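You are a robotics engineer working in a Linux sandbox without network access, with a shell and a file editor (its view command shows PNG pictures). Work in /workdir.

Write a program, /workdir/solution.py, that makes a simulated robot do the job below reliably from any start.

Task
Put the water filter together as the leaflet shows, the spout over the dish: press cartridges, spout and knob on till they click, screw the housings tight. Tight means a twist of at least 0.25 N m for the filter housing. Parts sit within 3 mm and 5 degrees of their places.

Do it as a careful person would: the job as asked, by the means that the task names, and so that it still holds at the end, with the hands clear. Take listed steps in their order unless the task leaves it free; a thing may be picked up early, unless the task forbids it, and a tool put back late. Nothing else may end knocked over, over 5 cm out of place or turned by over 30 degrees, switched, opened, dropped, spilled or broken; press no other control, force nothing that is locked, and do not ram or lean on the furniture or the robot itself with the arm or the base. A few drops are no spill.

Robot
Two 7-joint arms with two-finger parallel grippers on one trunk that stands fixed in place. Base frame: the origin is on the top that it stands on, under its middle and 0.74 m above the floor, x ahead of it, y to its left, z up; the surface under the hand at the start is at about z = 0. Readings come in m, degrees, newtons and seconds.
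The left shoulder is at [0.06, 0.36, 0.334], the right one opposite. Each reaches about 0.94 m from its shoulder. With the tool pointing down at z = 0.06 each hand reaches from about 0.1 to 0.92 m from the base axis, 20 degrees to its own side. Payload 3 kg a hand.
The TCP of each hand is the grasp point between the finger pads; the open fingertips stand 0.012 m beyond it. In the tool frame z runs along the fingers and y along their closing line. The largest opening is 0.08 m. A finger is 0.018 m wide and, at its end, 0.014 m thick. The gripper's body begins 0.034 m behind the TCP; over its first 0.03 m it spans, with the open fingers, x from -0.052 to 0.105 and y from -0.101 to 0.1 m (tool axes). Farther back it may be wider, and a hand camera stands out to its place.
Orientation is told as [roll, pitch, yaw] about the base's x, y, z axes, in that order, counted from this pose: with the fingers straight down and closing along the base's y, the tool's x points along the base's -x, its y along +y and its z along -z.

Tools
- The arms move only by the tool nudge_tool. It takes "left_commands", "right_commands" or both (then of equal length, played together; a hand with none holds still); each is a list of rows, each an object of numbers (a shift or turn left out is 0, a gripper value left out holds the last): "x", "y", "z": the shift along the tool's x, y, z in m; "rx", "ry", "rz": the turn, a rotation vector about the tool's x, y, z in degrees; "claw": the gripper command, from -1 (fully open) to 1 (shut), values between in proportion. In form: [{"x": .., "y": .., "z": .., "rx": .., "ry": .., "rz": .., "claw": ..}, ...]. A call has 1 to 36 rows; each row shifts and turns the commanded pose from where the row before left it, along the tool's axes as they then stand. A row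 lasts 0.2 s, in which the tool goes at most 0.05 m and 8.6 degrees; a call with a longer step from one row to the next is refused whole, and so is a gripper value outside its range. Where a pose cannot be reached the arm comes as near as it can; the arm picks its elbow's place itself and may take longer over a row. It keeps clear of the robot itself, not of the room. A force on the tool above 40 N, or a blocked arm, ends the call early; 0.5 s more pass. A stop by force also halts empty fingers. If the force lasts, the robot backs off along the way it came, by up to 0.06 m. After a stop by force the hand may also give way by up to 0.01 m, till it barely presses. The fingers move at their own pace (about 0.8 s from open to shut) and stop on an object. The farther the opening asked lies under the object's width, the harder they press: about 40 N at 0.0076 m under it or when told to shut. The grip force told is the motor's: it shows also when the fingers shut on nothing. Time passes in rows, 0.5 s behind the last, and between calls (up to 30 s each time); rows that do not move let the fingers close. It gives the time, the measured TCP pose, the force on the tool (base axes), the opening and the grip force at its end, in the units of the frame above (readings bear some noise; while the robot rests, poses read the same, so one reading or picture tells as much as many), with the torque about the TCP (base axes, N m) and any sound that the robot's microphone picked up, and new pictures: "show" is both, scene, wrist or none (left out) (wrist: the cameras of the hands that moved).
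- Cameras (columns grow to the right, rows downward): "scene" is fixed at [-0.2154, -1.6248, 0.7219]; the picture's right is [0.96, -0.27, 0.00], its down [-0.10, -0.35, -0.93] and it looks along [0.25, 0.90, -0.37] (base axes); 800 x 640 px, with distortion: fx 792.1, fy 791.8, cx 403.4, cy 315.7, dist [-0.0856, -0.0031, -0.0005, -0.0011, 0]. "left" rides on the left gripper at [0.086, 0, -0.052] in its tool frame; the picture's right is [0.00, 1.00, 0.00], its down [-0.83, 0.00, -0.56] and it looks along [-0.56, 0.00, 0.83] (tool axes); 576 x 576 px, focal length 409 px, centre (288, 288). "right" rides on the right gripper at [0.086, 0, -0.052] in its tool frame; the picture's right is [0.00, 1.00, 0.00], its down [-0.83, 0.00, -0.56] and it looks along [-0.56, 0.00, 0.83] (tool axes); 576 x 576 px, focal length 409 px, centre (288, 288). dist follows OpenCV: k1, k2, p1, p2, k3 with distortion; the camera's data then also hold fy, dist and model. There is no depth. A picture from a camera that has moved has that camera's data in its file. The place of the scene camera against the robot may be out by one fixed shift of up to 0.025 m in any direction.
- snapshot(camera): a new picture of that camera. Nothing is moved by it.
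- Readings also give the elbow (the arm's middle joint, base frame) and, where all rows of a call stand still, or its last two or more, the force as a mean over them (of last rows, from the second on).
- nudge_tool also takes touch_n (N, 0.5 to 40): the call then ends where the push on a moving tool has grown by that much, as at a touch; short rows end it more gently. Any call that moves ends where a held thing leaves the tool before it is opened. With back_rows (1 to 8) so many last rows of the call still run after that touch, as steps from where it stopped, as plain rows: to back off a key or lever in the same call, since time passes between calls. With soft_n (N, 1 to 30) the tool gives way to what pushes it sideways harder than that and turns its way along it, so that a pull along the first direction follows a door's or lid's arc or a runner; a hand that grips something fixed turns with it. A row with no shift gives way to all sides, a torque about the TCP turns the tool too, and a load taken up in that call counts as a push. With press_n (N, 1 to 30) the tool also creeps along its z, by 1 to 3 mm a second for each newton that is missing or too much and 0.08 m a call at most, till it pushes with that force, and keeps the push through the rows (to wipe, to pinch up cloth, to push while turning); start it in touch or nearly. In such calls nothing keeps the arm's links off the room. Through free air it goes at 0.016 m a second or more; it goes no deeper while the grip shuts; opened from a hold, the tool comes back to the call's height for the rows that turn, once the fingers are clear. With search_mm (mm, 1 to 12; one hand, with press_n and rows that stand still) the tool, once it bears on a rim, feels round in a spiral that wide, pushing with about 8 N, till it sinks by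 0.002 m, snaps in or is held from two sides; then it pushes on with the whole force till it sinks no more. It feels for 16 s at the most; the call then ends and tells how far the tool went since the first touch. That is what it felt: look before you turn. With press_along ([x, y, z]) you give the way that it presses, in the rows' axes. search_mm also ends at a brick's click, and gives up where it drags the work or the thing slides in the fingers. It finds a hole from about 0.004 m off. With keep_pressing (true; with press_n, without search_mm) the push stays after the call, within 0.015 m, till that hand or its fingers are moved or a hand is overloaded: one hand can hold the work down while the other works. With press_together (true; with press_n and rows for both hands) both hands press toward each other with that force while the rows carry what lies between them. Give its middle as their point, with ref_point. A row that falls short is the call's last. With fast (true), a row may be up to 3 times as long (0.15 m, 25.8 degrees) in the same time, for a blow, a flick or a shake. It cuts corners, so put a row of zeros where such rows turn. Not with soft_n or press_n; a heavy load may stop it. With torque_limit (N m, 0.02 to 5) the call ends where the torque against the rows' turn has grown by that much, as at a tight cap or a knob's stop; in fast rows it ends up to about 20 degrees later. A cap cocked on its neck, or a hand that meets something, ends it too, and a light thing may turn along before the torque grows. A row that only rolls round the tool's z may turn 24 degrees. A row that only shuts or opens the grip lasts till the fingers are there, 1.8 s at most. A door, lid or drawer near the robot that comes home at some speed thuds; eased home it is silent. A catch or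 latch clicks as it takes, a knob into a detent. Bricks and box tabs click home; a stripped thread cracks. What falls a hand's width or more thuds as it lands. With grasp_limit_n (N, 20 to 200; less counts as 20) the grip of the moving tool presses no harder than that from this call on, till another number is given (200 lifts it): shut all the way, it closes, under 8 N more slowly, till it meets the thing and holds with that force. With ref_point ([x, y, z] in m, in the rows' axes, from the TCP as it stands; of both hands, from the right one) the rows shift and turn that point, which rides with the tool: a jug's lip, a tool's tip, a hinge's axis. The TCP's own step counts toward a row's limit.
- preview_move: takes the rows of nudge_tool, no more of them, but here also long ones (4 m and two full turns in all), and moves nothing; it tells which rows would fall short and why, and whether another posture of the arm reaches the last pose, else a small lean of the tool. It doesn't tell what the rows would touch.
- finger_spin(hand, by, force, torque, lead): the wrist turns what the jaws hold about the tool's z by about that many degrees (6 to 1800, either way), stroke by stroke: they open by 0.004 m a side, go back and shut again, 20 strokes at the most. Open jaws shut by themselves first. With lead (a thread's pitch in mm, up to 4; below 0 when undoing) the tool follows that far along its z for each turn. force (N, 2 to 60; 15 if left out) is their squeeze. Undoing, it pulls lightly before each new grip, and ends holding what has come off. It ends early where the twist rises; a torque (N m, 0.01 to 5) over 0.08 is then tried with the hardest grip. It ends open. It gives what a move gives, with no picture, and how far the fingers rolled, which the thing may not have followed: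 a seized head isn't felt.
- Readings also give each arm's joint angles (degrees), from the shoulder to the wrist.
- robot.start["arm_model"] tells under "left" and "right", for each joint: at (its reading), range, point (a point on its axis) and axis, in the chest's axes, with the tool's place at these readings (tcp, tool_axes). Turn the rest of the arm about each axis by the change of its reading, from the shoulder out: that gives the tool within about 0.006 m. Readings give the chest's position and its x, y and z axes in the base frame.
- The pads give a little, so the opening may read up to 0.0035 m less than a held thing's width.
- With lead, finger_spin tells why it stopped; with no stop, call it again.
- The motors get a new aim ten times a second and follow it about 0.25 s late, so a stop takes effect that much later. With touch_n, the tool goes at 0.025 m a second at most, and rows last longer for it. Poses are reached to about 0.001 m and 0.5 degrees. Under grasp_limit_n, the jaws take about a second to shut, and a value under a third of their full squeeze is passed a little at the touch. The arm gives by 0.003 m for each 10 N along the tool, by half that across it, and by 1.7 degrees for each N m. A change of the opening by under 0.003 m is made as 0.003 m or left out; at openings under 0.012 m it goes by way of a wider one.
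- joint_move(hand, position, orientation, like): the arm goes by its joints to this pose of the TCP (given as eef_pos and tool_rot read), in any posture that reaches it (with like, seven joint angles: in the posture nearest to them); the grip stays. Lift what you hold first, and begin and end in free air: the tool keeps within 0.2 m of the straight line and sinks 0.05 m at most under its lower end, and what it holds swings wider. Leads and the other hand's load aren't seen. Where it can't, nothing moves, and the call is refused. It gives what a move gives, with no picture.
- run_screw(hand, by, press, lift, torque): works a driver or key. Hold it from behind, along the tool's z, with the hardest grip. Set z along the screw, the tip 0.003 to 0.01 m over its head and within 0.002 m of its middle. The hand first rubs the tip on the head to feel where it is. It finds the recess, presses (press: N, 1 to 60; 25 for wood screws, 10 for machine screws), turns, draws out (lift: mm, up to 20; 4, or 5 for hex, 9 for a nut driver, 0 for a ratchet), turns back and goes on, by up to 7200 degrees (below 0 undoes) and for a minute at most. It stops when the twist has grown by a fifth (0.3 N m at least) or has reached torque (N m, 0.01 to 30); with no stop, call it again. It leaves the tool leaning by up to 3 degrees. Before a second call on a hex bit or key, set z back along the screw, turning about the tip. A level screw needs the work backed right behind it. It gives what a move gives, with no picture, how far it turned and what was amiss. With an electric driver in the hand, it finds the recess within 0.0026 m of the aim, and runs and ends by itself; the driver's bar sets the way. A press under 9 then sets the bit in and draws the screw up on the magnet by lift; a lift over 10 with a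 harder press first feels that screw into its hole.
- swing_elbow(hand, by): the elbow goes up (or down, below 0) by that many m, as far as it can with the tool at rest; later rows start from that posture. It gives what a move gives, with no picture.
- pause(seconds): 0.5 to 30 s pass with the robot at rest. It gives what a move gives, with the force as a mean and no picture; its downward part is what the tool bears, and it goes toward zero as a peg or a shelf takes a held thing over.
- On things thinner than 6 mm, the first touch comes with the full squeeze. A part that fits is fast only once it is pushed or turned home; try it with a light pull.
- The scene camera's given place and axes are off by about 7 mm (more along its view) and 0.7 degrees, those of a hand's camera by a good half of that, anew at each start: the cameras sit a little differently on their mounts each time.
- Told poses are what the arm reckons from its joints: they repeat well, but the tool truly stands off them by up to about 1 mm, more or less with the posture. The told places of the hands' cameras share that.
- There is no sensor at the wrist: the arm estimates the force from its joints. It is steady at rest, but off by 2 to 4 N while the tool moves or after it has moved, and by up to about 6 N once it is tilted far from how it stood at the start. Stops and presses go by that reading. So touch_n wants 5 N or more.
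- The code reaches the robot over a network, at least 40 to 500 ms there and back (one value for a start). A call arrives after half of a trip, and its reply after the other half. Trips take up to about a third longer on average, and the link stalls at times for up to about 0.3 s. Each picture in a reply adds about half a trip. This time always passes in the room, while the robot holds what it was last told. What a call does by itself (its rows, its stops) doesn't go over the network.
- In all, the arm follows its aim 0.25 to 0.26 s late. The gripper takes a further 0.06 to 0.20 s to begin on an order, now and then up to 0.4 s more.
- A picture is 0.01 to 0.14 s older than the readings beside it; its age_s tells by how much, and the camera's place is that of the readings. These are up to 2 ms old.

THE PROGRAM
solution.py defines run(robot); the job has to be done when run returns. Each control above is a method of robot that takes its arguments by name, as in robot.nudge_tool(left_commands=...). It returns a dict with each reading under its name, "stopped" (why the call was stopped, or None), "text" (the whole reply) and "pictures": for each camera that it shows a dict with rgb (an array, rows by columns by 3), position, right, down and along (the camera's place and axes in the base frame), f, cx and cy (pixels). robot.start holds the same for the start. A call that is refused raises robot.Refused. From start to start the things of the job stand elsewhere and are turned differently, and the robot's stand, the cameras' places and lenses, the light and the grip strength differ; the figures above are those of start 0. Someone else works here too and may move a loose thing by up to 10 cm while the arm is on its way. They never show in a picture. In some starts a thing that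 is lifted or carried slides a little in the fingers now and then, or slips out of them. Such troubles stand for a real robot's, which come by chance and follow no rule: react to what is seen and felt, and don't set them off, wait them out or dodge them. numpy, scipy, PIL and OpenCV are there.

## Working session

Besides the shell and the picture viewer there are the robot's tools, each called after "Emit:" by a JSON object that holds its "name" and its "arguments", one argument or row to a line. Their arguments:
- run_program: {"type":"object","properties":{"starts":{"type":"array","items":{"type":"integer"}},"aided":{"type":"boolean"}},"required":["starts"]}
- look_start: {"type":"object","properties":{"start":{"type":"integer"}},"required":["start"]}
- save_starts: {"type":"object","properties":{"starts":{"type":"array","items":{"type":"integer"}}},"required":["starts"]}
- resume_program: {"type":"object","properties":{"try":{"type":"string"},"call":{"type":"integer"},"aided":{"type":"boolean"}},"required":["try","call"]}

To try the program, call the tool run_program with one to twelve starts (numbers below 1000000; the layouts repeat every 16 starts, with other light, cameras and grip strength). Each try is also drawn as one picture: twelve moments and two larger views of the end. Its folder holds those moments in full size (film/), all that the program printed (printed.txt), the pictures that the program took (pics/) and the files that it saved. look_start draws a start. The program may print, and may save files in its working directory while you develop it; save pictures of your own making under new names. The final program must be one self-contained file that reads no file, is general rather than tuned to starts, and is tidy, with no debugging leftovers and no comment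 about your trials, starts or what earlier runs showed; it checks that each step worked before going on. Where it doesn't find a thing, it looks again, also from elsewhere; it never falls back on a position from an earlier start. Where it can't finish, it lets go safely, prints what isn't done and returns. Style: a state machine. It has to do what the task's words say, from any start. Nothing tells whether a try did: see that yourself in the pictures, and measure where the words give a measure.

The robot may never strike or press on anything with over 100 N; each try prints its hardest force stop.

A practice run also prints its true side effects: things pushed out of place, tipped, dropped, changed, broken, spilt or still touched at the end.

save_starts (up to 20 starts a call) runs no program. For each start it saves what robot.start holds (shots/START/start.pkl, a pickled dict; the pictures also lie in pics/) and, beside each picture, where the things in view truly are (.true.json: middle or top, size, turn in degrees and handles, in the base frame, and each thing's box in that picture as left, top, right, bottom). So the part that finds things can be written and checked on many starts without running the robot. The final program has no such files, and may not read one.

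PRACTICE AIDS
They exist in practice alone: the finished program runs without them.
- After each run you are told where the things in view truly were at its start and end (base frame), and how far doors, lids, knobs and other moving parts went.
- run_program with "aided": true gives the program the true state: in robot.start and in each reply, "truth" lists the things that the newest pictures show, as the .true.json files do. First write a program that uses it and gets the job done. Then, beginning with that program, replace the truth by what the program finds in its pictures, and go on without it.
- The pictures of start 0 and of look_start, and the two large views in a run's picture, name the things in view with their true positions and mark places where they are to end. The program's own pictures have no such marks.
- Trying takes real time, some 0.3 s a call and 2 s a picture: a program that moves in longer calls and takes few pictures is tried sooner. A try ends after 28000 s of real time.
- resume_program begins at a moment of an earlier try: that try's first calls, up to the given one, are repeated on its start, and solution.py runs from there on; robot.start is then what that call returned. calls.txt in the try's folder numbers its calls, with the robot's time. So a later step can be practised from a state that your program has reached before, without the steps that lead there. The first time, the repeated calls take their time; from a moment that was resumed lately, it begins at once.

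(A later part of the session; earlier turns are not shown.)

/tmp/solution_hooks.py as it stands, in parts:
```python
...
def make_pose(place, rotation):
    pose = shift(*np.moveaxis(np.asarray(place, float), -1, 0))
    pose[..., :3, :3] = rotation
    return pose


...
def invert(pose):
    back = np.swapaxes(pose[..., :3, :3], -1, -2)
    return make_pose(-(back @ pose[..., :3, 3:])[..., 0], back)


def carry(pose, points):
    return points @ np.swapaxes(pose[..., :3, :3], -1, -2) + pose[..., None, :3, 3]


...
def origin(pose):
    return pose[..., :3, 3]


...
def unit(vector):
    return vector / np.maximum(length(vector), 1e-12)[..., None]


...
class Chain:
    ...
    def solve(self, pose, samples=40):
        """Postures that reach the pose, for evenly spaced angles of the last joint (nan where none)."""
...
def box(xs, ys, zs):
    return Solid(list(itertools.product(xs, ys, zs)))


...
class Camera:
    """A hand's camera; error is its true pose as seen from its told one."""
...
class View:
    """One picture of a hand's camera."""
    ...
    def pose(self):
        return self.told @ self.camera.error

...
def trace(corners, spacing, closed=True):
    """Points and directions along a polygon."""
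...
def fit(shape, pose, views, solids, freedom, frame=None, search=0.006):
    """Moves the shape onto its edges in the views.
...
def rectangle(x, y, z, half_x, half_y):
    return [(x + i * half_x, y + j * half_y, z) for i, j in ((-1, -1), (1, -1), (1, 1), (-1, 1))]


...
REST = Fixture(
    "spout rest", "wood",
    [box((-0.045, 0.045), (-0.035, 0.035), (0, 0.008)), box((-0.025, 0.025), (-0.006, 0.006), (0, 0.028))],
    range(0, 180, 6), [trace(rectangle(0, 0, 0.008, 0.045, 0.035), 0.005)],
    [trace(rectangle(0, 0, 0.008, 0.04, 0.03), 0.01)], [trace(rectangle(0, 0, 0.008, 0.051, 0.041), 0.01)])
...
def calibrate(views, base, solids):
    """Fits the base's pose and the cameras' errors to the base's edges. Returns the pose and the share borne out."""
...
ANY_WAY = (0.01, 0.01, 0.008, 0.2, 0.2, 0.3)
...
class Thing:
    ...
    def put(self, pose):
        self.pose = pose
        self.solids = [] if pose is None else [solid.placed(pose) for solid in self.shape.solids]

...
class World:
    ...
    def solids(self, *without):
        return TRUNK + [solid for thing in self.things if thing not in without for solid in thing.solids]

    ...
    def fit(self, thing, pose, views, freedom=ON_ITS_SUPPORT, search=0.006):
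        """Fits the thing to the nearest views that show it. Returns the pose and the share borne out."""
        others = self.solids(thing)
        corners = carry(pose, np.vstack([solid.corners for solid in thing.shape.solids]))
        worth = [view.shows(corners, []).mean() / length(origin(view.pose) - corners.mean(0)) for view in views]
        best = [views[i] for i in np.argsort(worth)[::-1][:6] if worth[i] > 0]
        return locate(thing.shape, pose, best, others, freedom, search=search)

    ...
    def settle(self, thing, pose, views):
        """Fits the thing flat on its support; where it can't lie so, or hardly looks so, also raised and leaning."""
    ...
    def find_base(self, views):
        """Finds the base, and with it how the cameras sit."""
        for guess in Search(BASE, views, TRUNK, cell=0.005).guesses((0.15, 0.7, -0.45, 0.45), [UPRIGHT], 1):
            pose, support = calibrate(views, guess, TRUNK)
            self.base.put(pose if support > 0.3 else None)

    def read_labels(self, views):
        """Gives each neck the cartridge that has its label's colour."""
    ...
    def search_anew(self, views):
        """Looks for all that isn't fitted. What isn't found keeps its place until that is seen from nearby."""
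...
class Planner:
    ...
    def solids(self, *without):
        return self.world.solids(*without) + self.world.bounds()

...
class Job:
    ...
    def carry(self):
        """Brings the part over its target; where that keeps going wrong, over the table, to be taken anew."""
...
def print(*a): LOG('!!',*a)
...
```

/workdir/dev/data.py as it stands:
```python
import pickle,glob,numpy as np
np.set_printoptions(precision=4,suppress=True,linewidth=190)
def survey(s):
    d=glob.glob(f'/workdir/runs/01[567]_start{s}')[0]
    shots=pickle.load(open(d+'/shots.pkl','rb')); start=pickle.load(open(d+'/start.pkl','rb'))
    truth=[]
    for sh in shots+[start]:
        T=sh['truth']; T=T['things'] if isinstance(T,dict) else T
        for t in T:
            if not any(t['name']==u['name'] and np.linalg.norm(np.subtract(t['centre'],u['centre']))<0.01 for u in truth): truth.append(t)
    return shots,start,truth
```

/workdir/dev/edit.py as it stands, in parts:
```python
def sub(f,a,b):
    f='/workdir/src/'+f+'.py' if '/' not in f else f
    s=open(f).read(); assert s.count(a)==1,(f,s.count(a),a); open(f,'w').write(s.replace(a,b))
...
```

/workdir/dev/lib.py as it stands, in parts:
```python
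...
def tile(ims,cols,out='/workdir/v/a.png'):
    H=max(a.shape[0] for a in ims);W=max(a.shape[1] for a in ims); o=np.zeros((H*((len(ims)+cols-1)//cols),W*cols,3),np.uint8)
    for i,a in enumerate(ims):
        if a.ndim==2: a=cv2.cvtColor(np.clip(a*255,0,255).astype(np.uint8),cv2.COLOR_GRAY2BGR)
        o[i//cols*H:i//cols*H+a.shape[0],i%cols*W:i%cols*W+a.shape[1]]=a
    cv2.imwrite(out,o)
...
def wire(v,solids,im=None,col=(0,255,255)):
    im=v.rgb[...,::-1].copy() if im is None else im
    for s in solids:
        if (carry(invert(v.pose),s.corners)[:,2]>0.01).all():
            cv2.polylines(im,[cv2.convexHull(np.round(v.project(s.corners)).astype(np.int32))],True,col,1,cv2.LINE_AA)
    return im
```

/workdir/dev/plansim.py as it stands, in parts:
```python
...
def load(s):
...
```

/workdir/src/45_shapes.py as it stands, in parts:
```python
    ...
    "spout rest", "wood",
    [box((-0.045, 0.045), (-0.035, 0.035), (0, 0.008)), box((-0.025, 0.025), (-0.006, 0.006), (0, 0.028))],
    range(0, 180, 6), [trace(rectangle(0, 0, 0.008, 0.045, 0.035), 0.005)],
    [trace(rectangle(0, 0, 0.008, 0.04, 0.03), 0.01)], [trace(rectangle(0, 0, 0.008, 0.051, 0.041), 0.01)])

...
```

```bash
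cd /workdir && cat dev/lib.py | head -60; python3 - <<'E'
import cv2,numpy as np
ims=[cv2.imread(f'runs/049_start206/pics/{n}_left.png') for n in (146,148,150,153,155,157)]
cv2.imwrite('v/a.png',np.vstack([np.hstack(ims[:3]),np.hstack(ims[3:])]))
E
sed -n 125,165p runs/049_start206/calls.txt | tr '\n' ';'
```

```text
import sys,glob,os
sys.path.insert(0,'/workdir/dev')
from data import *
for f in sorted(glob.glob('/workdir/src/*.py')): exec(compile(open(f).read().replace('        part.put(found)\n','        self.debug=[(best,found)]; part.put(found)\n'),f,'exec'))
def tool_of(st,h): return make_pose(st[h+'_eef_pos'],Rotation.from_euler('xyz',st[h+'_tool_rot'],degrees=True).as_matrix())@TOOL_DOWN
def views_of(shots,cams=None):
    cams=cams or {'left':Camera(),'right':Camera()}; out=[]
    for sh in shots:
        h,p=next(iter(sh['pictures'].items())); v=View(p,cams[h],tool_of(sh['state'],h),sh['state'][h+'_width']); v.hand=h; out.append(v)
    return out,cams
def crop(v,c,half,scale,pts=(),cols=((0,0,255),(0,255,255),(0,255,0),(255,0,255))):
    u=v.project(np.array([c],float))[0]; M=np.array([[-scale,0,(u[0]+half)*scale],[0,-scale,(u[1]+half)*scale]])
    im=cv2.warpAffine(v.rgb[...,::-1].copy(),M,(int(2*half*scale),)*2,flags=cv2.INTER_CUBIC)
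    for P,col in zip(pts,cols):
        if len(P):
            for q in v.project(P)@M[:,:2].T+M[:,2]:
                if np.abs(q).max()<1e4: cv2.circle(im,tuple(np.round(q*16).astype(int)),10,col,-1,cv2.LINE_AA,4)
    return im
def tile(ims,cols,out='/workdir/v/a.png'):
    H=max(a.shape[0] for a in ims);W=max(a.shape[1] for a in ims); o=np.zeros((H*((len(ims)+cols-1)//cols),W*cols,3),np.uint8)
    for i,a in enumerate(ims):
        if a.ndim==2: a=cv2.cvtColor(np.clip(a*255,0,255).astype(np.uint8),cv2.COLOR_GRAY2BGR)
        o[i//cols*H:i//cols*H+a.shape[0],i%cols*W:i%cols*W+a.shape[1]]=a
    cv2.imwrite(out,o)
def calibrated(s):
    import pickle
    cal=pickle.load(open('/workdir/dev/cal.pkl','rb'))
    shots,start,truth=survey(s); views,cams=views_of(shots)
    for h in cams: cams[h].error=cal[s][1][h]; cams[h].calibrated=True
    return views,cal[s][0],truth,start,shots
def wire(v,solids,im=None,col=(0,255,255)):
    im=v.rgb[...,::-1].copy() if im is None else im
    for s in solids:
        if (carry(invert(v.pose),s.corners)[:,2]>0.01).all():
            cv2.polylines(im,[cv2.convexHull(np.round(v.project(s.corners)).astype(np.int32))],True,col,1,cv2.LINE_AA)
    return im
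125 266.6 s nudge_tool;126 266.7 s snapshot;127 268.6 s nudge_tool;128 268.8 s snapshot;129 271.5 s nudge_tool;130 271.7 s snapshot;131 273.8 s nudge_tool;132 273.9 s snapshot;133 277.1 s nudge_tool;134 277.2 s snapshot;135 280.1 s nudge_tool;136 280.3 s snapshot;137 280.5 s preview_move;138 288.4 s nudge_tool;139 289.4 s nudge_tool;140 292.1 s nudge_tool;141 292.2 s snapshot;142 295.7 s nudge_tool;143 295.9 s snapshot;144 298.4 s nudge_tool;145 298.5 s snapshot;146 301.3 s nudge_tool;147 301.4 s snapshot;148 303.3 s nudge_tool;149 303.5 s snapshot;150 306.2 s nudge_tool;151 306.4 s snapshot;152 308.5 s nudge_tool;153 308.6 s snapshot;154 311.8 s nudge_tool;155 311.9 s snapshot;156 314.8 s nudge_tool;157 315.0 s snapshot;158 346.7 s nudge_tool;159 346.8 s preview_move;160 347.9 s nudge_tool;161 348.7 s nudge_tool;162 349.9 s nudge_tool;163 350.0 s preview_move;164 351.1 s nudge_tool;165 351.9 s nudge_tool;
```

View /workdir/v/a.png

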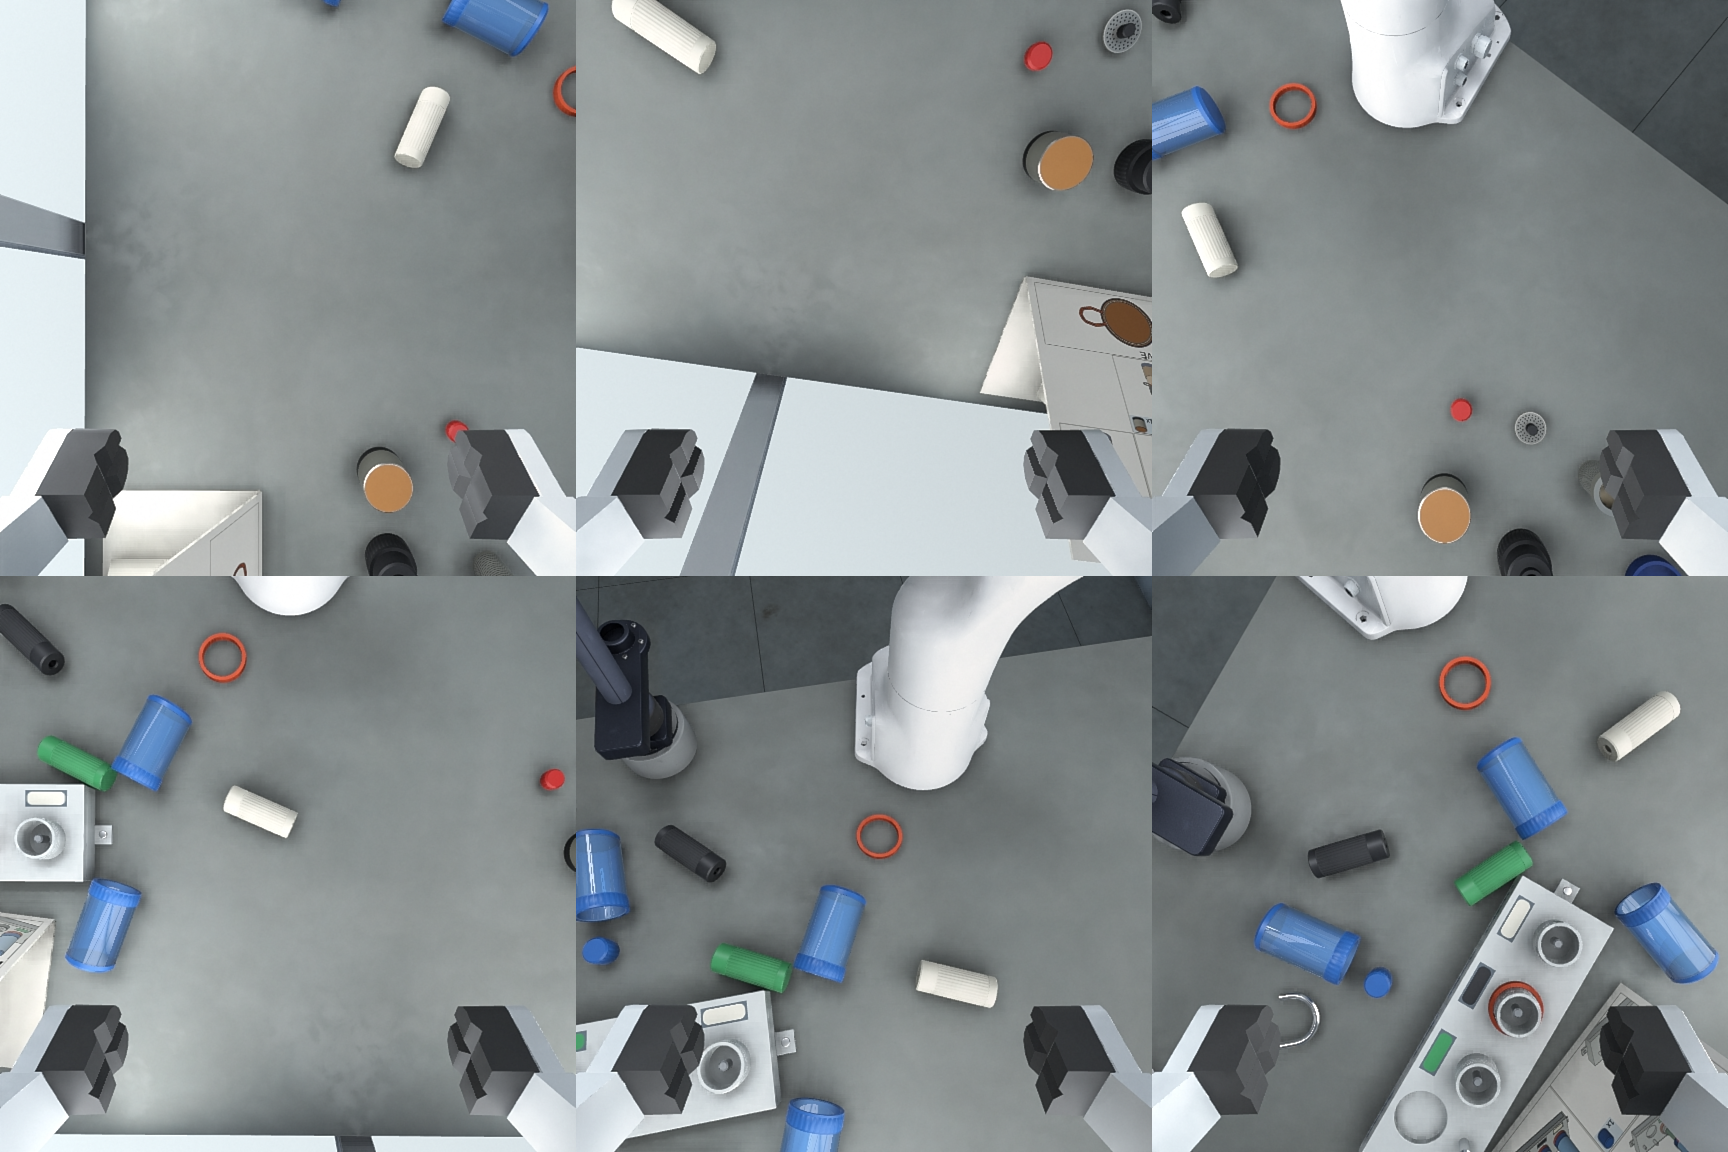

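```bash
cd /workdir && ls runs/049_start206/pics/*.png | sed 's/.*\///' | tr '\n' ' '; python3 - <<'E'
import cv2,numpy as np
ims=[cv2.imread(f'runs/049_start206/pics/{n}_left.png') for n in (119,123,128,139)]
cv2.imwrite('v/a.png',np.vstack([np.hstack(ims[:2]),np.hstack(ims[2:])]))
E
cat runs/049_start206/pics/119_left.json
```

```text
000_left.png 000_right.png 000_scene.png 011_left.png 014_left.png 016_left.png 018_left.png 021_left.png 024_left.png 026_left.png 032_right.png 035_right.png 037_right.png 039_right.png 042_right.png 045_right.png 047_right.png 051_right.png 056_right.png 060_right.png 069_left.png 073_left.png 076_left.png 082_left.png 090_left.png 097_left.png 106_left.png 119_left.png 123_left.png 128_left.png 139_left.png 146_left.png 148_left.png 150_left.png 153_left.png 155_left.png 157_left.png 159_left.png 161_left.png 163_left.png 169_right.png 171_right.png 173_right.png 175_right.png 177_right.png 180_right.png 182_right.png 184_right.png 186_right.png 213_left.png 221_left.png 229_left.png 239_right.png 246_right.png 252_right.png 259_left.png 261_left.png 263_left.png 265_left.png 267_left.png 269_left.png 271_left.png 274_left.png 276_left.png 281_right.png 283_right.png 285_right.png 287_right.png 290_right.png 292_right.png 294_right.png 296_right.png 298_right.png 305_left.png 307_left.png 309_left.png 311_left.png 313_left.png 315_left.png 317_left.png 320_left.png 322_left.png 328_right.png 330_right.png 332_right.png 334_right.png 336_right.png 338_right.png 341_right.png 343_right.png 345_right.png 351_left.png 353_left.png 355_left.png 357_left.png 359_left.png 361_left.png 363_left.png 365_left.png 367_left.png 373_right.png 375_right.png 377_right.png 379_right.png 381_right.png 383_right.png 385_right.png 387_right.png 389_right.png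 {"position": [0.5209, -0.1815, 0.2805], "right": [0.4978, -0.8673, 0.003], "down": [-0.7182, -0.4102, 0.5621], "along": [-0.4863, -0.282, -0.8271], "f": 409.3, "cx": 288.0, "cy": 288.0, "age_s": 0.097}
```

View /workdir/v/a.png

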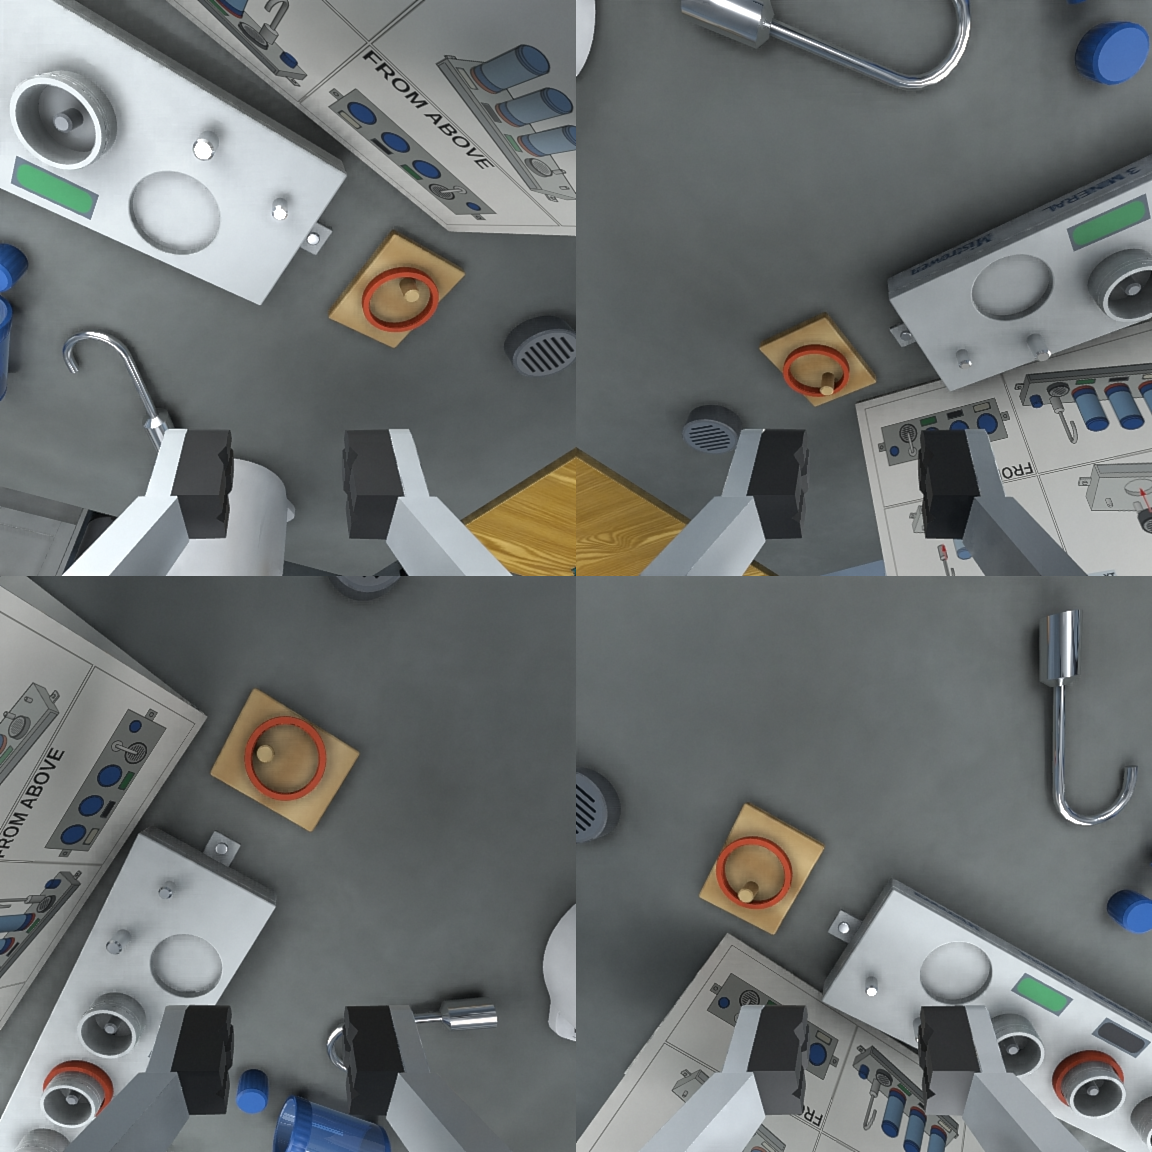

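```bash
cd /workdir && sed -n 1,110p src/40_vision.py && cat dev/psall.sh && sed -n 1,40p src/62_routes.py
```

```text
# ---------------------------------------------------------------------------
# Pictures, and fitting the outlines of known shapes to their edges.
# ---------------------------------------------------------------------------
GREY = (1 / 3, 1 / 3, 1 / 3)
RIPPLE = "ripple"


class Camera:
    """A hand's camera; error is its true pose as seen from its told one."""

    MOUNT = make_pose([0.086, 0, -0.052], np.array([[0, 1, 0], [-0.8264, 0, -0.563], [-0.563, 0, 0.8264]]).T)

    def __init__(self):
        self.error = np.eye(4)
        self.calibrated = False


class View:
    """One picture of a hand's camera."""

    def __init__(self, picture, camera, tool, width):
        axes = np.array([picture["right"], picture["down"], picture["along"]]).T
        self.told = make_pose(picture["position"], Rotation.from_matrix(axes).as_matrix())
        self.camera, self.tool = camera, tool
        self.focal, self.centre = picture["f"], np.array([picture["cx"], picture["cy"]]) - 0.5
        self.rgb = np.asarray(picture["rgb"], np.uint8)
        self.size = np.array(self.rgb.shape[1::-1])
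        self.fingers = [finger.placed(tool) for finger in fingers(width)]
        self.channels, self.masks = {}, {}

    @property
    def pose(self):
        return self.told @ self.camera.error

    def project(self, points):
        local = carry(invert(self.pose), points)
        return local[..., :2] / np.maximum(local[..., 2:], 1e-3) * self.focal + self.centre

    def shows(self, points, solids):
        """Which points lie in the picture with nothing in front of them."""
        pixels, eye = self.project(points), origin(self.pose)
        shown = ((pixels > 3) & (pixels < self.size - 4)).all(-1)
        low, high = np.vstack([points, eye]).min(0), np.vstack([points, eye]).max(0)
        for solid in solids:
            if (solid.low < high).all() and (solid.high > low).all():
                shown &= ~solid.hides(eye, points)
        return shown & (sample(self.finger_mask, pixels) < 0.5)

    def paint(self, solids, margin=0):
        """A mask of the pixels that the solids cover."""
        mask = np.zeros(self.rgb.shape[:2], np.uint8)
        for solid in solids:
            if (carry(invert(self.pose), solid.corners)[:, 2] > 0.005).any():
                corners = np.clip(self.project(solid.corners), -3e4, 3e4)
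                cv2.fillConvexPoly(mask, cv2.convexHull(np.round(corners).astype(np.int32)), 1)
        return cv2.dilate(mask, np.ones((2 * margin + 1,) * 2, np.uint8))

    @property
    def finger_mask(self):
        margin = 15 if self.camera.calibrated else 35
        if margin not in self.masks:
            self.masks[margin] = self.paint(self.fingers, margin)
        return self.masks[margin]

    @cached_property
    def balanced(self):
        """The picture with the colour cast taken out, judged by its nearly grey pixels."""
        rgb = self.rgb.astype(np.float32)
        pixels = rgb[::6, ::6].reshape(-1, 3) + 1
        grey = pixels[(pixels.min(1) > 0.72 * pixels.max(1)) & (pixels.max(1) < 245) & (pixels.min(1) > 25)]
        cast = np.median(grey / grey.mean(1, keepdims=True), 0) if len(grey) > 50 else np.ones(3)
        return cv2.GaussianBlur(rgb / cast.astype(np.float32), (0, 0), 0.7)

    def channel(self, mix):
        if mix not in self.channels:
            self.channels[mix] = self.ripple() if mix is RIPPLE else self.balanced @ np.float32(mix)
        return self.channels[mix]

    def ripple(self):
        """From 0 on plain ground to 100 where the brightness changes within a few millimetres."""
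        grey, scale = np.log(self.channel(GREY) + 15), self.focal / max(origin(self.pose)[2], 0.2)
        change = np.abs(grey - cv2.GaussianBlur(grey, (0, 0), 0.0018 * scale))
        return 100 * ramp(cv2.GaussianBlur(change, (0, 0), 0.0012 * scale), 0.015, 0.06)


def ramp(value, low, high):
    return np.clip((value - low) / (high - low), 0, 1)


def sample(image, pixels):
    return map_coordinates(image, [pixels[..., 1], pixels[..., 0]], order=1, mode="nearest", output=np.float32)


def trace(corners, spacing, closed=True):
    """Points and directions along a polygon."""
    corners = np.asarray(corners, float)
    corners = np.vstack([corners, corners[:1]]) if closed else corners
    sides = np.diff(corners, axis=0)
    ends = np.concatenate([[0], np.cumsum(length(sides))])
    count = max(4, round(ends[-1] / spacing))
    marks = (np.arange(count) + 0.5) * ends[-1] / count
    index = np.searchsorted(ends, marks) - 1
    return corners[index] + unit(sides)[index] * (marks - ends[index])[:, None], unit(sides)[index]


def joined(traces):
    return tuple(np.vstack(column) for column in zip(*traces))


@dataclass
bash /workdir/dev/ps.sh ${@:-0 1 2 3 4 5 6 7 8 9 10 11 12 13 14 15} | awk '{printf "%s %s %s ", $1,$2,$3; for(i=4;i<NF;i++) if ($i ~ /push|STUCK|HOME|NO|sp>|~/) printf "%s ",$i; printf "%s; ", $NF}'
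# ---------------------------------------------------------------------------
# Routes: up, round the shoulder and down again, as low as is safe.
# ---------------------------------------------------------------------------
LEVELS = (0.0, 0.16, 0.21, 0.26, 0.33, 0.43)
APPROACH, RETREAT = 0.06, 0.05


@dataclass
class Route:
    """Legs are rows of poses. A posture between two legs is taken by a move of the joints."""
    legs: list
    posture: np.ndarray
    cost: float
    hop: np.ndarray = None


def backed(tool, distance):
    return tool @ shift(z=-distance)


def raised(pose, level):
    return moved(pose, np.maximum(0.0, level - pose[..., 2, 3:]) * UP)


def in_the_open(pose, level):
    """The pose raised to the level, and drawn away from a shoulder that it is near and from the trunk."""
    wrist = (origin(pose) - 0.1 * pose[..., :3, 2]) * [1, 1, 0]
    away = from_column(wrist)
    aside = np.maximum(0.0, 0.3 - length(away))[..., None] * unit(unit(away) + [0.5, 0, 0])
    forward = np.maximum(0.0, 0.18 - length(wrist + aside))[..., None] * [1, 0, 0]
    return moved(raised(pose, level), aside + 2 * forward)


def heading_and_lean(pose):
    rotation = Rotation.from_matrix((pose @ TOOL_DOWN)[:3, :3])
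    heading = 2 * math.atan2(*rotation.as_quat()[2:])
    return heading, (Rotation.from_rotvec(-heading * UP) * rotation).as_rotvec()


def arc(start, end, centre, swing, count):
```

```bash
cd /workdir && cat dev/hooks.py; cat dev/lg.sh; cat dev/edit.py; ls dev
```

```text
# ---- development hooks ----
import pickle, time, traceback, builtins
_log=open('log.txt','w'); _J={'n':0,'clock':0,'calls':0,'truth':None,'state':''}
def LOG(*a): _log.write(' '.join(str(x) for x in a)+'\n'); _log.flush()
def mm(v): return '('+' '.join('%.1f'%x for x in np.ravel(v)*1000)+')'
np.set_printoptions(suppress=True)
MOST_SETBACKS=20
def print(*a): LOG('!!',*a)
_read=Arm.read
def read(self,reply):
    _J['clock']=reply.get('clock',0); t=reply.get('text','')
    if reply.get('stopped') and 'as much as was asked' not in reply['stopped']: LOG('   stopped:',reply['stopped'][:160])
    if 'heard' in t: LOG('   '+t[t.index('heard'):].split('\n')[0][:80])
    _J['last']=reply
    return _read(self,reply)
Arm.read=read
def look(self):
    r=self.robot.snapshot(camera=self.hand); p=r['pictures'][self.hand]; v=View(p,self.camera,self.pose,self.width); v.n=_J['n']=_J['n']+1
    job=_J['job']; T=r.get('truth'); _J['truth']=T['things'] if isinstance(T,dict) else T
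    pickle.dump(dict(pic={**p,'rgb':cv2.imencode('.png',np.asarray(p['rgb'],np.uint8))[1]},hand=self.hand,tool=self.pose,width=self.width,error=self.camera.error,state=_J['state'],
        things=[t.pose for t in job.world.things],seats=[None if t.seat is None else job.world.seats.index(t.seat) for t in job.world.things],hold=job.hold,place=job.place,
        part=job.plan and job.world.things.index(job.plan.part),truth=_J['truth'],arms=[(a.pose,a.posture) for a in job.arms]),open('view%03d.pkl'%v.n,'wb'))
    return v
Arm.look=look
_fit=fit
def fit(shape,pose,views,solids,freedom,frame=None,search=0.006):
    out,sup=_fit(shape,pose,views,solids,freedom,frame,search)
    if _J['state']=='align':
        F=np.eye(4) if frame is None else frame; c=lambda P: carry(P,shape.middle[None])[0]; tr=''
        if _J['truth'] and shape is not BASE:
            t=min(_J['truth'],key=lambda t: length(np.array(t['centre'])-c(out))); tr='truth-fit '+mm(np.array(t['centre'])-c(out))
        if shape is not BASE or sup<0.6 or length(c(out)-c(pose))>0.0008: LOG('   v%s fit %s d%s rot%s sup %.2f'%(views[0].n if views else '-',shape.name[:5],mm((c(out)-c(pose))@F[:3,:3]),np.degrees(Rotation.from_matrix(F[:3,:3].T@out[:3,:3]@pose[:3,:3].T@F[:3,:3]).as_rotvec()).round().astype(int),sup),tr)
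    return out,sup
def _wrap(cls,name,after):
    f=getattr(cls,name)
    def g(self,*a,**k):
        r=f(self,*a,**k); after(self,r,*a,**k); return r
    setattr(cls,name,g)
_wrap(Arm,'feel',lambda s,r,pose,*a,**k: LOG('   feel off',mm(origin(s.pose)-origin(pose))) if _J['state']!='approach' and not (_J['state'] in('fit','set_down') and pose[2,3]-_J['job'].goal[2,3]>0.015) or r>0.002 else None)
_wrap(Arm,'press',lambda s,r,f,**k: LOG('   press',f,k or '','h %.1f'%(1000*_J['job'].height()),_J['last']['text'].partition('since the first')[2].split('\n')[0] if k else ''))
_wrap(Arm,"grip",lambda s,r,w,*a: LOG('   width %.4f'%s.width) if w==0 else None)
_wrap(Arm,'hop',lambda s,r,q: LOG('   hop err' if np.abs(s.posture-q).max()<0.1 else '!! hop off',np.degrees(np.abs(s.posture-q)).max().round()))
_hop=Arm.hop
def _h(s,q):
    try: _hop(s,q)
    except s.robot.Refused: LOG('   hop refused',s.hand,np.degrees(s.posture).round(),np.degrees(q).round(),origin(s.pose).round(2),origin(s.chain.tool(q)).round(2)); raise
Arm.hop=_h
_wrap(World,'orient',lambda s,r,p,v: LOG('   orient %s %.2f'%(p.shape.name[:5],r)) if p.shape not in(RING,SPOUT) and r<1 and (len(v)==1 or abs(r)<1) else None)
_wrap(Arm,'twist',lambda s,r,*a: LOG('   screwed',a,r,'h %.1f'%(1000*_J['job'].height()),[l for l in _J['last']['text'].split('\n') if 'roll' in l or 'twist' in l][:1]))
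def _settled(s,r,thing,pose,views,state='check'):
    if _J['state']!=state: return
    c=lambda P: carry(P,thing.shape.middle[None])[0]; tr=''
    if _J['truth']: tr='truth-fit '+mm(min((np.array(t['centre'])-c(r[0]) for t in _J['truth']),key=length))
    LOG('   v%d %s d%s turn %.0f sup %.2f'%(views[0].n,state[:5],mm(c(r[0])-c(pose)),np.degrees(np.arccos(np.clip(r[0][:3,2]@pose[:3,2],-1,1))),r[1]),tr)
def _seatfit(s,r,thing,pose,views,freedom=None,*a,**k):
    if freedom is ON_A_SEAT and (_J['state'] in('check','review') or r[1]>0.35 and thing.shape is not SPOUT or r[1]>0.45):
        LOG('   v%d seatfit %s %s d%s turn %.1f s %.2f'%(views[0].n if views else 0,_J['state'],thing.shape.name[:5],mm(origin(r[0])-origin(pose)),np.degrees(length(turn_between(pose,r[0]))),r[1]))
_wrap(World,'fit',_seatfit)
_wrap(World,'settle',_settled); _wrap(World,'refit',lambda *a: _settled(*a,'approach'))
def _plan(s,p):
    if p is None: return LOG('NO PLAN')
    d='%s %s at %s'%(p.arm.hand,p.part.shape.name,p.part.middle.round(3))
    if isinstance(p,Tamp): LOG('PLAN %.0fs tamp'%_J['clock'],d)
    elif isinstance(p,Push): LOG('PLAN %.0fs push'%_J['clock'],d,p.offset.round(3),p.tool[:3,2].round(2))
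    else: LOG('PLAN %.0fs'%_J['clock'],d,'grip z%.0f tilt %.0f'%(p.grip.tool[2,3]*1000,math.degrees(math.acos(np.clip(-p.grip.tool[2,2],-1,1)))),'-> seat' if p.target.seat else '-> up' if upright(p.target.places[0]) else '-> lie')
_wrap(Planner,'next_plan',_plan)
def _surveyed(s,r):
    LOG('SURVEYED',[x.shape.name[:5] for x in s.world.seats[3:6]],'missing',[t.shape.name for t in s.world.things if t.pose is None],'base',None if s.world.base.pose is None else mm(origin(s.world.base.pose)),[mm(origin(a.camera.error)) for a in s.arms])
_wrap(Job,'survey',_surveyed)
def _sb(s,r,trouble,state):
    if not isinstance(trouble,(str,Halt,s.robot.Refused)): LOG(traceback.format_exc()); builtins.print('ERROR',repr(trouble)[:100]); s.setbacks+=10
    if s.arm and _J['state']!='check': LOG('   (v%d in %s)'%(s.arm.look().n,_J['state']))
_wrap(Job,'setback',_sb)
def in_reach(self,poses,*onward):
    marks=np.unique(np.linspace(0,len(poses)-1,24).round().astype(int)); P=np.array([*poses[marks],*onward])
    t=self.robot.preview_move(**{f"{self.hand}_commands":self.rows(P)})['text']
    if 'every row is in reach' in t: return True
    _J['pv']=_J.get('pv',0)+1; pickle.dump((self.hand,self.posture,P,t),open('preview%d.pkl'%_J['pv'],'wb'))
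    LOG('   preview',_J['pv'],'of',len(P),t[:230].replace('\n',' ')); return False
Arm.in_reach=in_reach
for _s in State:
    if _s is not State.END:
        def _mk(name,f):
            def g(self):
                _J['state']=name
                if name in('recover','look_again','leave','survey'): LOG(name.upper())
                return f(self)
            return g
        setattr(Job,_s.name.lower(),_mk(_s.name.lower(),getattr(Job,_s.name.lower())))
def run(robot):
    _J['job']=job=Job(robot); t=time.time(); pickle.dump({k:v for k,v in robot.start.items() if k!='pictures'},open('start.pkl','wb'))
    try: job.run()
    except Exception: LOG(traceback.format_exc()); builtins.print('CRASH',traceback.format_exc()[-300:])
    builtins.print('setbacks',job.setbacks,'open',len(job.world.open_seats()))
    LOG('END clock %.0f real %.0f'%(_J['clock'],time.time()-t))
#!/bin/bash
# lg.sh run : compact log; only the plans that had something odd
python3 - "$@" <<'P'
import sys,glob,re
full='-a' in sys.argv
for a in sys.argv[1:]:
  if a=='-a': continue
  for d in (glob.glob(f'/workdir/runs/{a}') or sorted(glob.glob(f'/workdir/runs/{a}*'))):
    t=open(d+'/log.txt').read(); blocks=re.split(r'\n(?=PLAN|NO PLAN|END)',t); print('==',d.split('/')[-1],len(blocks)-2,'plans',blocks[-1].strip()[:40])
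    for b in blocks:
        odd='!!' in b or 'REVIEW' in b or 'Traceback' in b or 'limit' in b or 'blocked' in b or 'push' in b[:20] or 'search' in b or 'heard: th' in b or 'missing [\'' in b
        odd=odd or any(float(x)<0.4 for x in re.findall(r'(?<!base) sup ([\d.]+)',b)) or any(max(map(abs,map(float,x.split()[:2])))>2.6 for x in re.findall(r'truth-fit \(([^)]*)\)',b))
        if odd or full: print('\n'.join(l[:190] for l in b.strip().split('\n') if full or not re.match(r'\s+(width|hop err|press \d+  h|heard: snap|stopped: the twist|stopped: .*it sank)|RECOVER',l)))
P
def sub(f,a,b):
    f='/workdir/src/'+f+'.py' if '/' not in f else f
    s=open(f).read(); assert s.count(a)==1,(f,s.count(a),a); open(f,'w').write(s.replace(a,b))
def between(f,a,b,new):
    f='/workdir/src/'+f+'.py' if '/' not in f else f
    s=open(f).read(); i=s.index(a); j=s.index(b,i) if b else len(s); open(f,'w').write(s[:i]+new+s[j:])
base0.py
build.sh
cal.pkl
cands.py
cands.sh
chaos.py
cover.py
cshow.py
cv.py
data.py
dishfit.py
drops.py
e_reach.py
edit.py
ep.py
ep.sh
epd.py
episodes.pkl
epv.py
ev.sh
evalvis.py
exp.sh
fitbase.py
fs.py
fs.sh
held.py
heldv.py
hooks.py
jit.py
jt.sh
kin0.py
lg.sh
lib.py
meas.py
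mini.py
mont.py
mouth.py
others.py
plansim.py
prof.py
ps.sh
psall.sh
resurvey.py
rv.py
slide.py
slips.py
slog.py
spfit.py
sres.py
st.sh
stress.py
survey0.py
upend.py
why.py
world16.pkl
world17.pkl
world18.pkl
world19.pkl
world20.pkl
world21.pkl
world22.pkl
world23.pkl
world24.pkl
world25.pkl
world26.pkl
world27.pkl
world28.pkl
world29.pkl
world30.pkl
world31.pkl
x_arms.py
x_drop.py
x_ringoff.py
```

```bash
cd /workdir && cat > dev/pv.py <<'E'
# views from the pics/ of a run without hooks
import sys; sys.path.insert(0,'/workdir/dev')
from lib import *
import json
def pics(run): return sorted(int(os.path.basename(f)[:3]) if 0 else (int(os.path.basename(f).split('_')[0]),os.path.basename(f)[:-4].split('_')[1]) for f in glob.glob(f'/workdir/runs/{run}/pics/*.png') if not os.path.basename(f).startswith('000'))
def pview(run,n,hand,cams,width=0.08):
    f=f'/workdir/runs/{run}/pics/{n:03d}_{hand}'; p=json.load(open(f+'.json')); p['rgb']=cv2.imread(f+'.png')[...,::-1]
    told=make_pose(p['position'],Rotation.from_matrix(np.array([p['right'],p['down'],p['along']]).T).as_matrix())
    v=View(p,cams[hand],told@invert(Camera.MOUNT),width); v.n=n; return v
def surveyed(run):
    cams={'left':Camera(),'right':Camera()}; P=pics(run); views=[pview(run,n,h,cams) for n,h in P[:20]]
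    W=World(); W.find_base(views[:14]); W.search_anew(views[:14]); W.read_labels(views[:14])
    W.base.put(calibrate(views,W.base.pose,W.solids(W.base))[0])
    for t in W.things[1:]:
        if t.pose is not None: t.put(W.settle(t,t.pose,views)[0])
    return W,cams,P
E
python3 - <<'E'
import sys; sys.path.insert(0,'/workdir/dev')
from edit import *
sub('45_shapes','''    [box((-0.045, 0.045), (-0.035, 0.035), (0, 0.008)), box((-0.025, 0.025), (-0.006, 0.006), (0, 0.028))],
    range(0, 180, 6), [trace(rectangle(0, 0, 0.008, 0.045, 0.035), 0.005)],
    [trace(rectangle(0, 0, 0.008, 0.04, 0.03), 0.01)], [trace(rectangle(0, 0, 0.008, 0.051, 0.041), 0.01)])''','''    [box((-0.045, 0.045), (-0.035, 0.035), (0, 0.01)), box((-0.025, 0.025), (-0.006, 0.006), (0, 0.028))],
    range(0, 180, 6), [trace(rectangle(0, 0, 0.01, 0.045, 0.035), 0.005)],
    [trace(rectangle(0, 0, 0.01, 0.04, 0.03), 0.01)], [trace(rectangle(0, 0, 0.01, 0.051, 0.041), 0.01)])''')
E
cat > /tmp/t1.py <<'E'
import sys; sys.path.insert(0,'/workdir/dev')
from pv import *
run='049_start206'
W,cams,P=surveyed(run)
print(W.rest.pose.round(4))
vs=[pview(run,n,'left',cams,0.027) for n in (119,123,128,139)]
for z in (0.008,0.009,0.010,0.011):
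    REST.lines[0][:,2]=z
    print(z,W.fit(W.rest,W.rest.pose,vs)[1], W.fit(W.rest,W.rest.pose,vs,ANY_WAY)[0][:3,3].round(4))
pegs=[(411,295),(827-576,390),(265,753-576),(745-576,895-576)]
A=np.zeros((3,3));b=np.zeros(3)
for v,(u,w) in zip(vs,pegs):
    d=unit(v.pose[:3,:3]@np.array([(u-v.centre[0])/v.focal,(w-v.centre[1])/v.focal,1])); M=np.eye(3)-np.outer(d,d); A+=M;b+=M@origin(v.pose)
print('peg',carry(invert(W.rest.pose),np.linalg.solve(A,b)[None]).round(4))
tile([wire(v,W.rest.solids) for v in vs],2)
E
python3 /tmp/t1.py
```

```text
[[ 1.      0.0001 -0.      0.4004]
 [-0.0001  1.      0.     -0.3504]
 [ 0.     -0.      1.     -0.    ]
 [ 0.      0.      0.      1.    ]]
0.008 0.8998255 [ 0.3999 -0.3503  0.0008]
0.009 0.9434851 [ 0.3999 -0.3504 -0.0002]
0.01 0.9197073 [ 0.3999 -0.3504 -0.0012]
0.011 0.7287954 [ 0.3999 -0.3504 -0.0022]
peg [[0.0147 0.0001 0.0266]]
```

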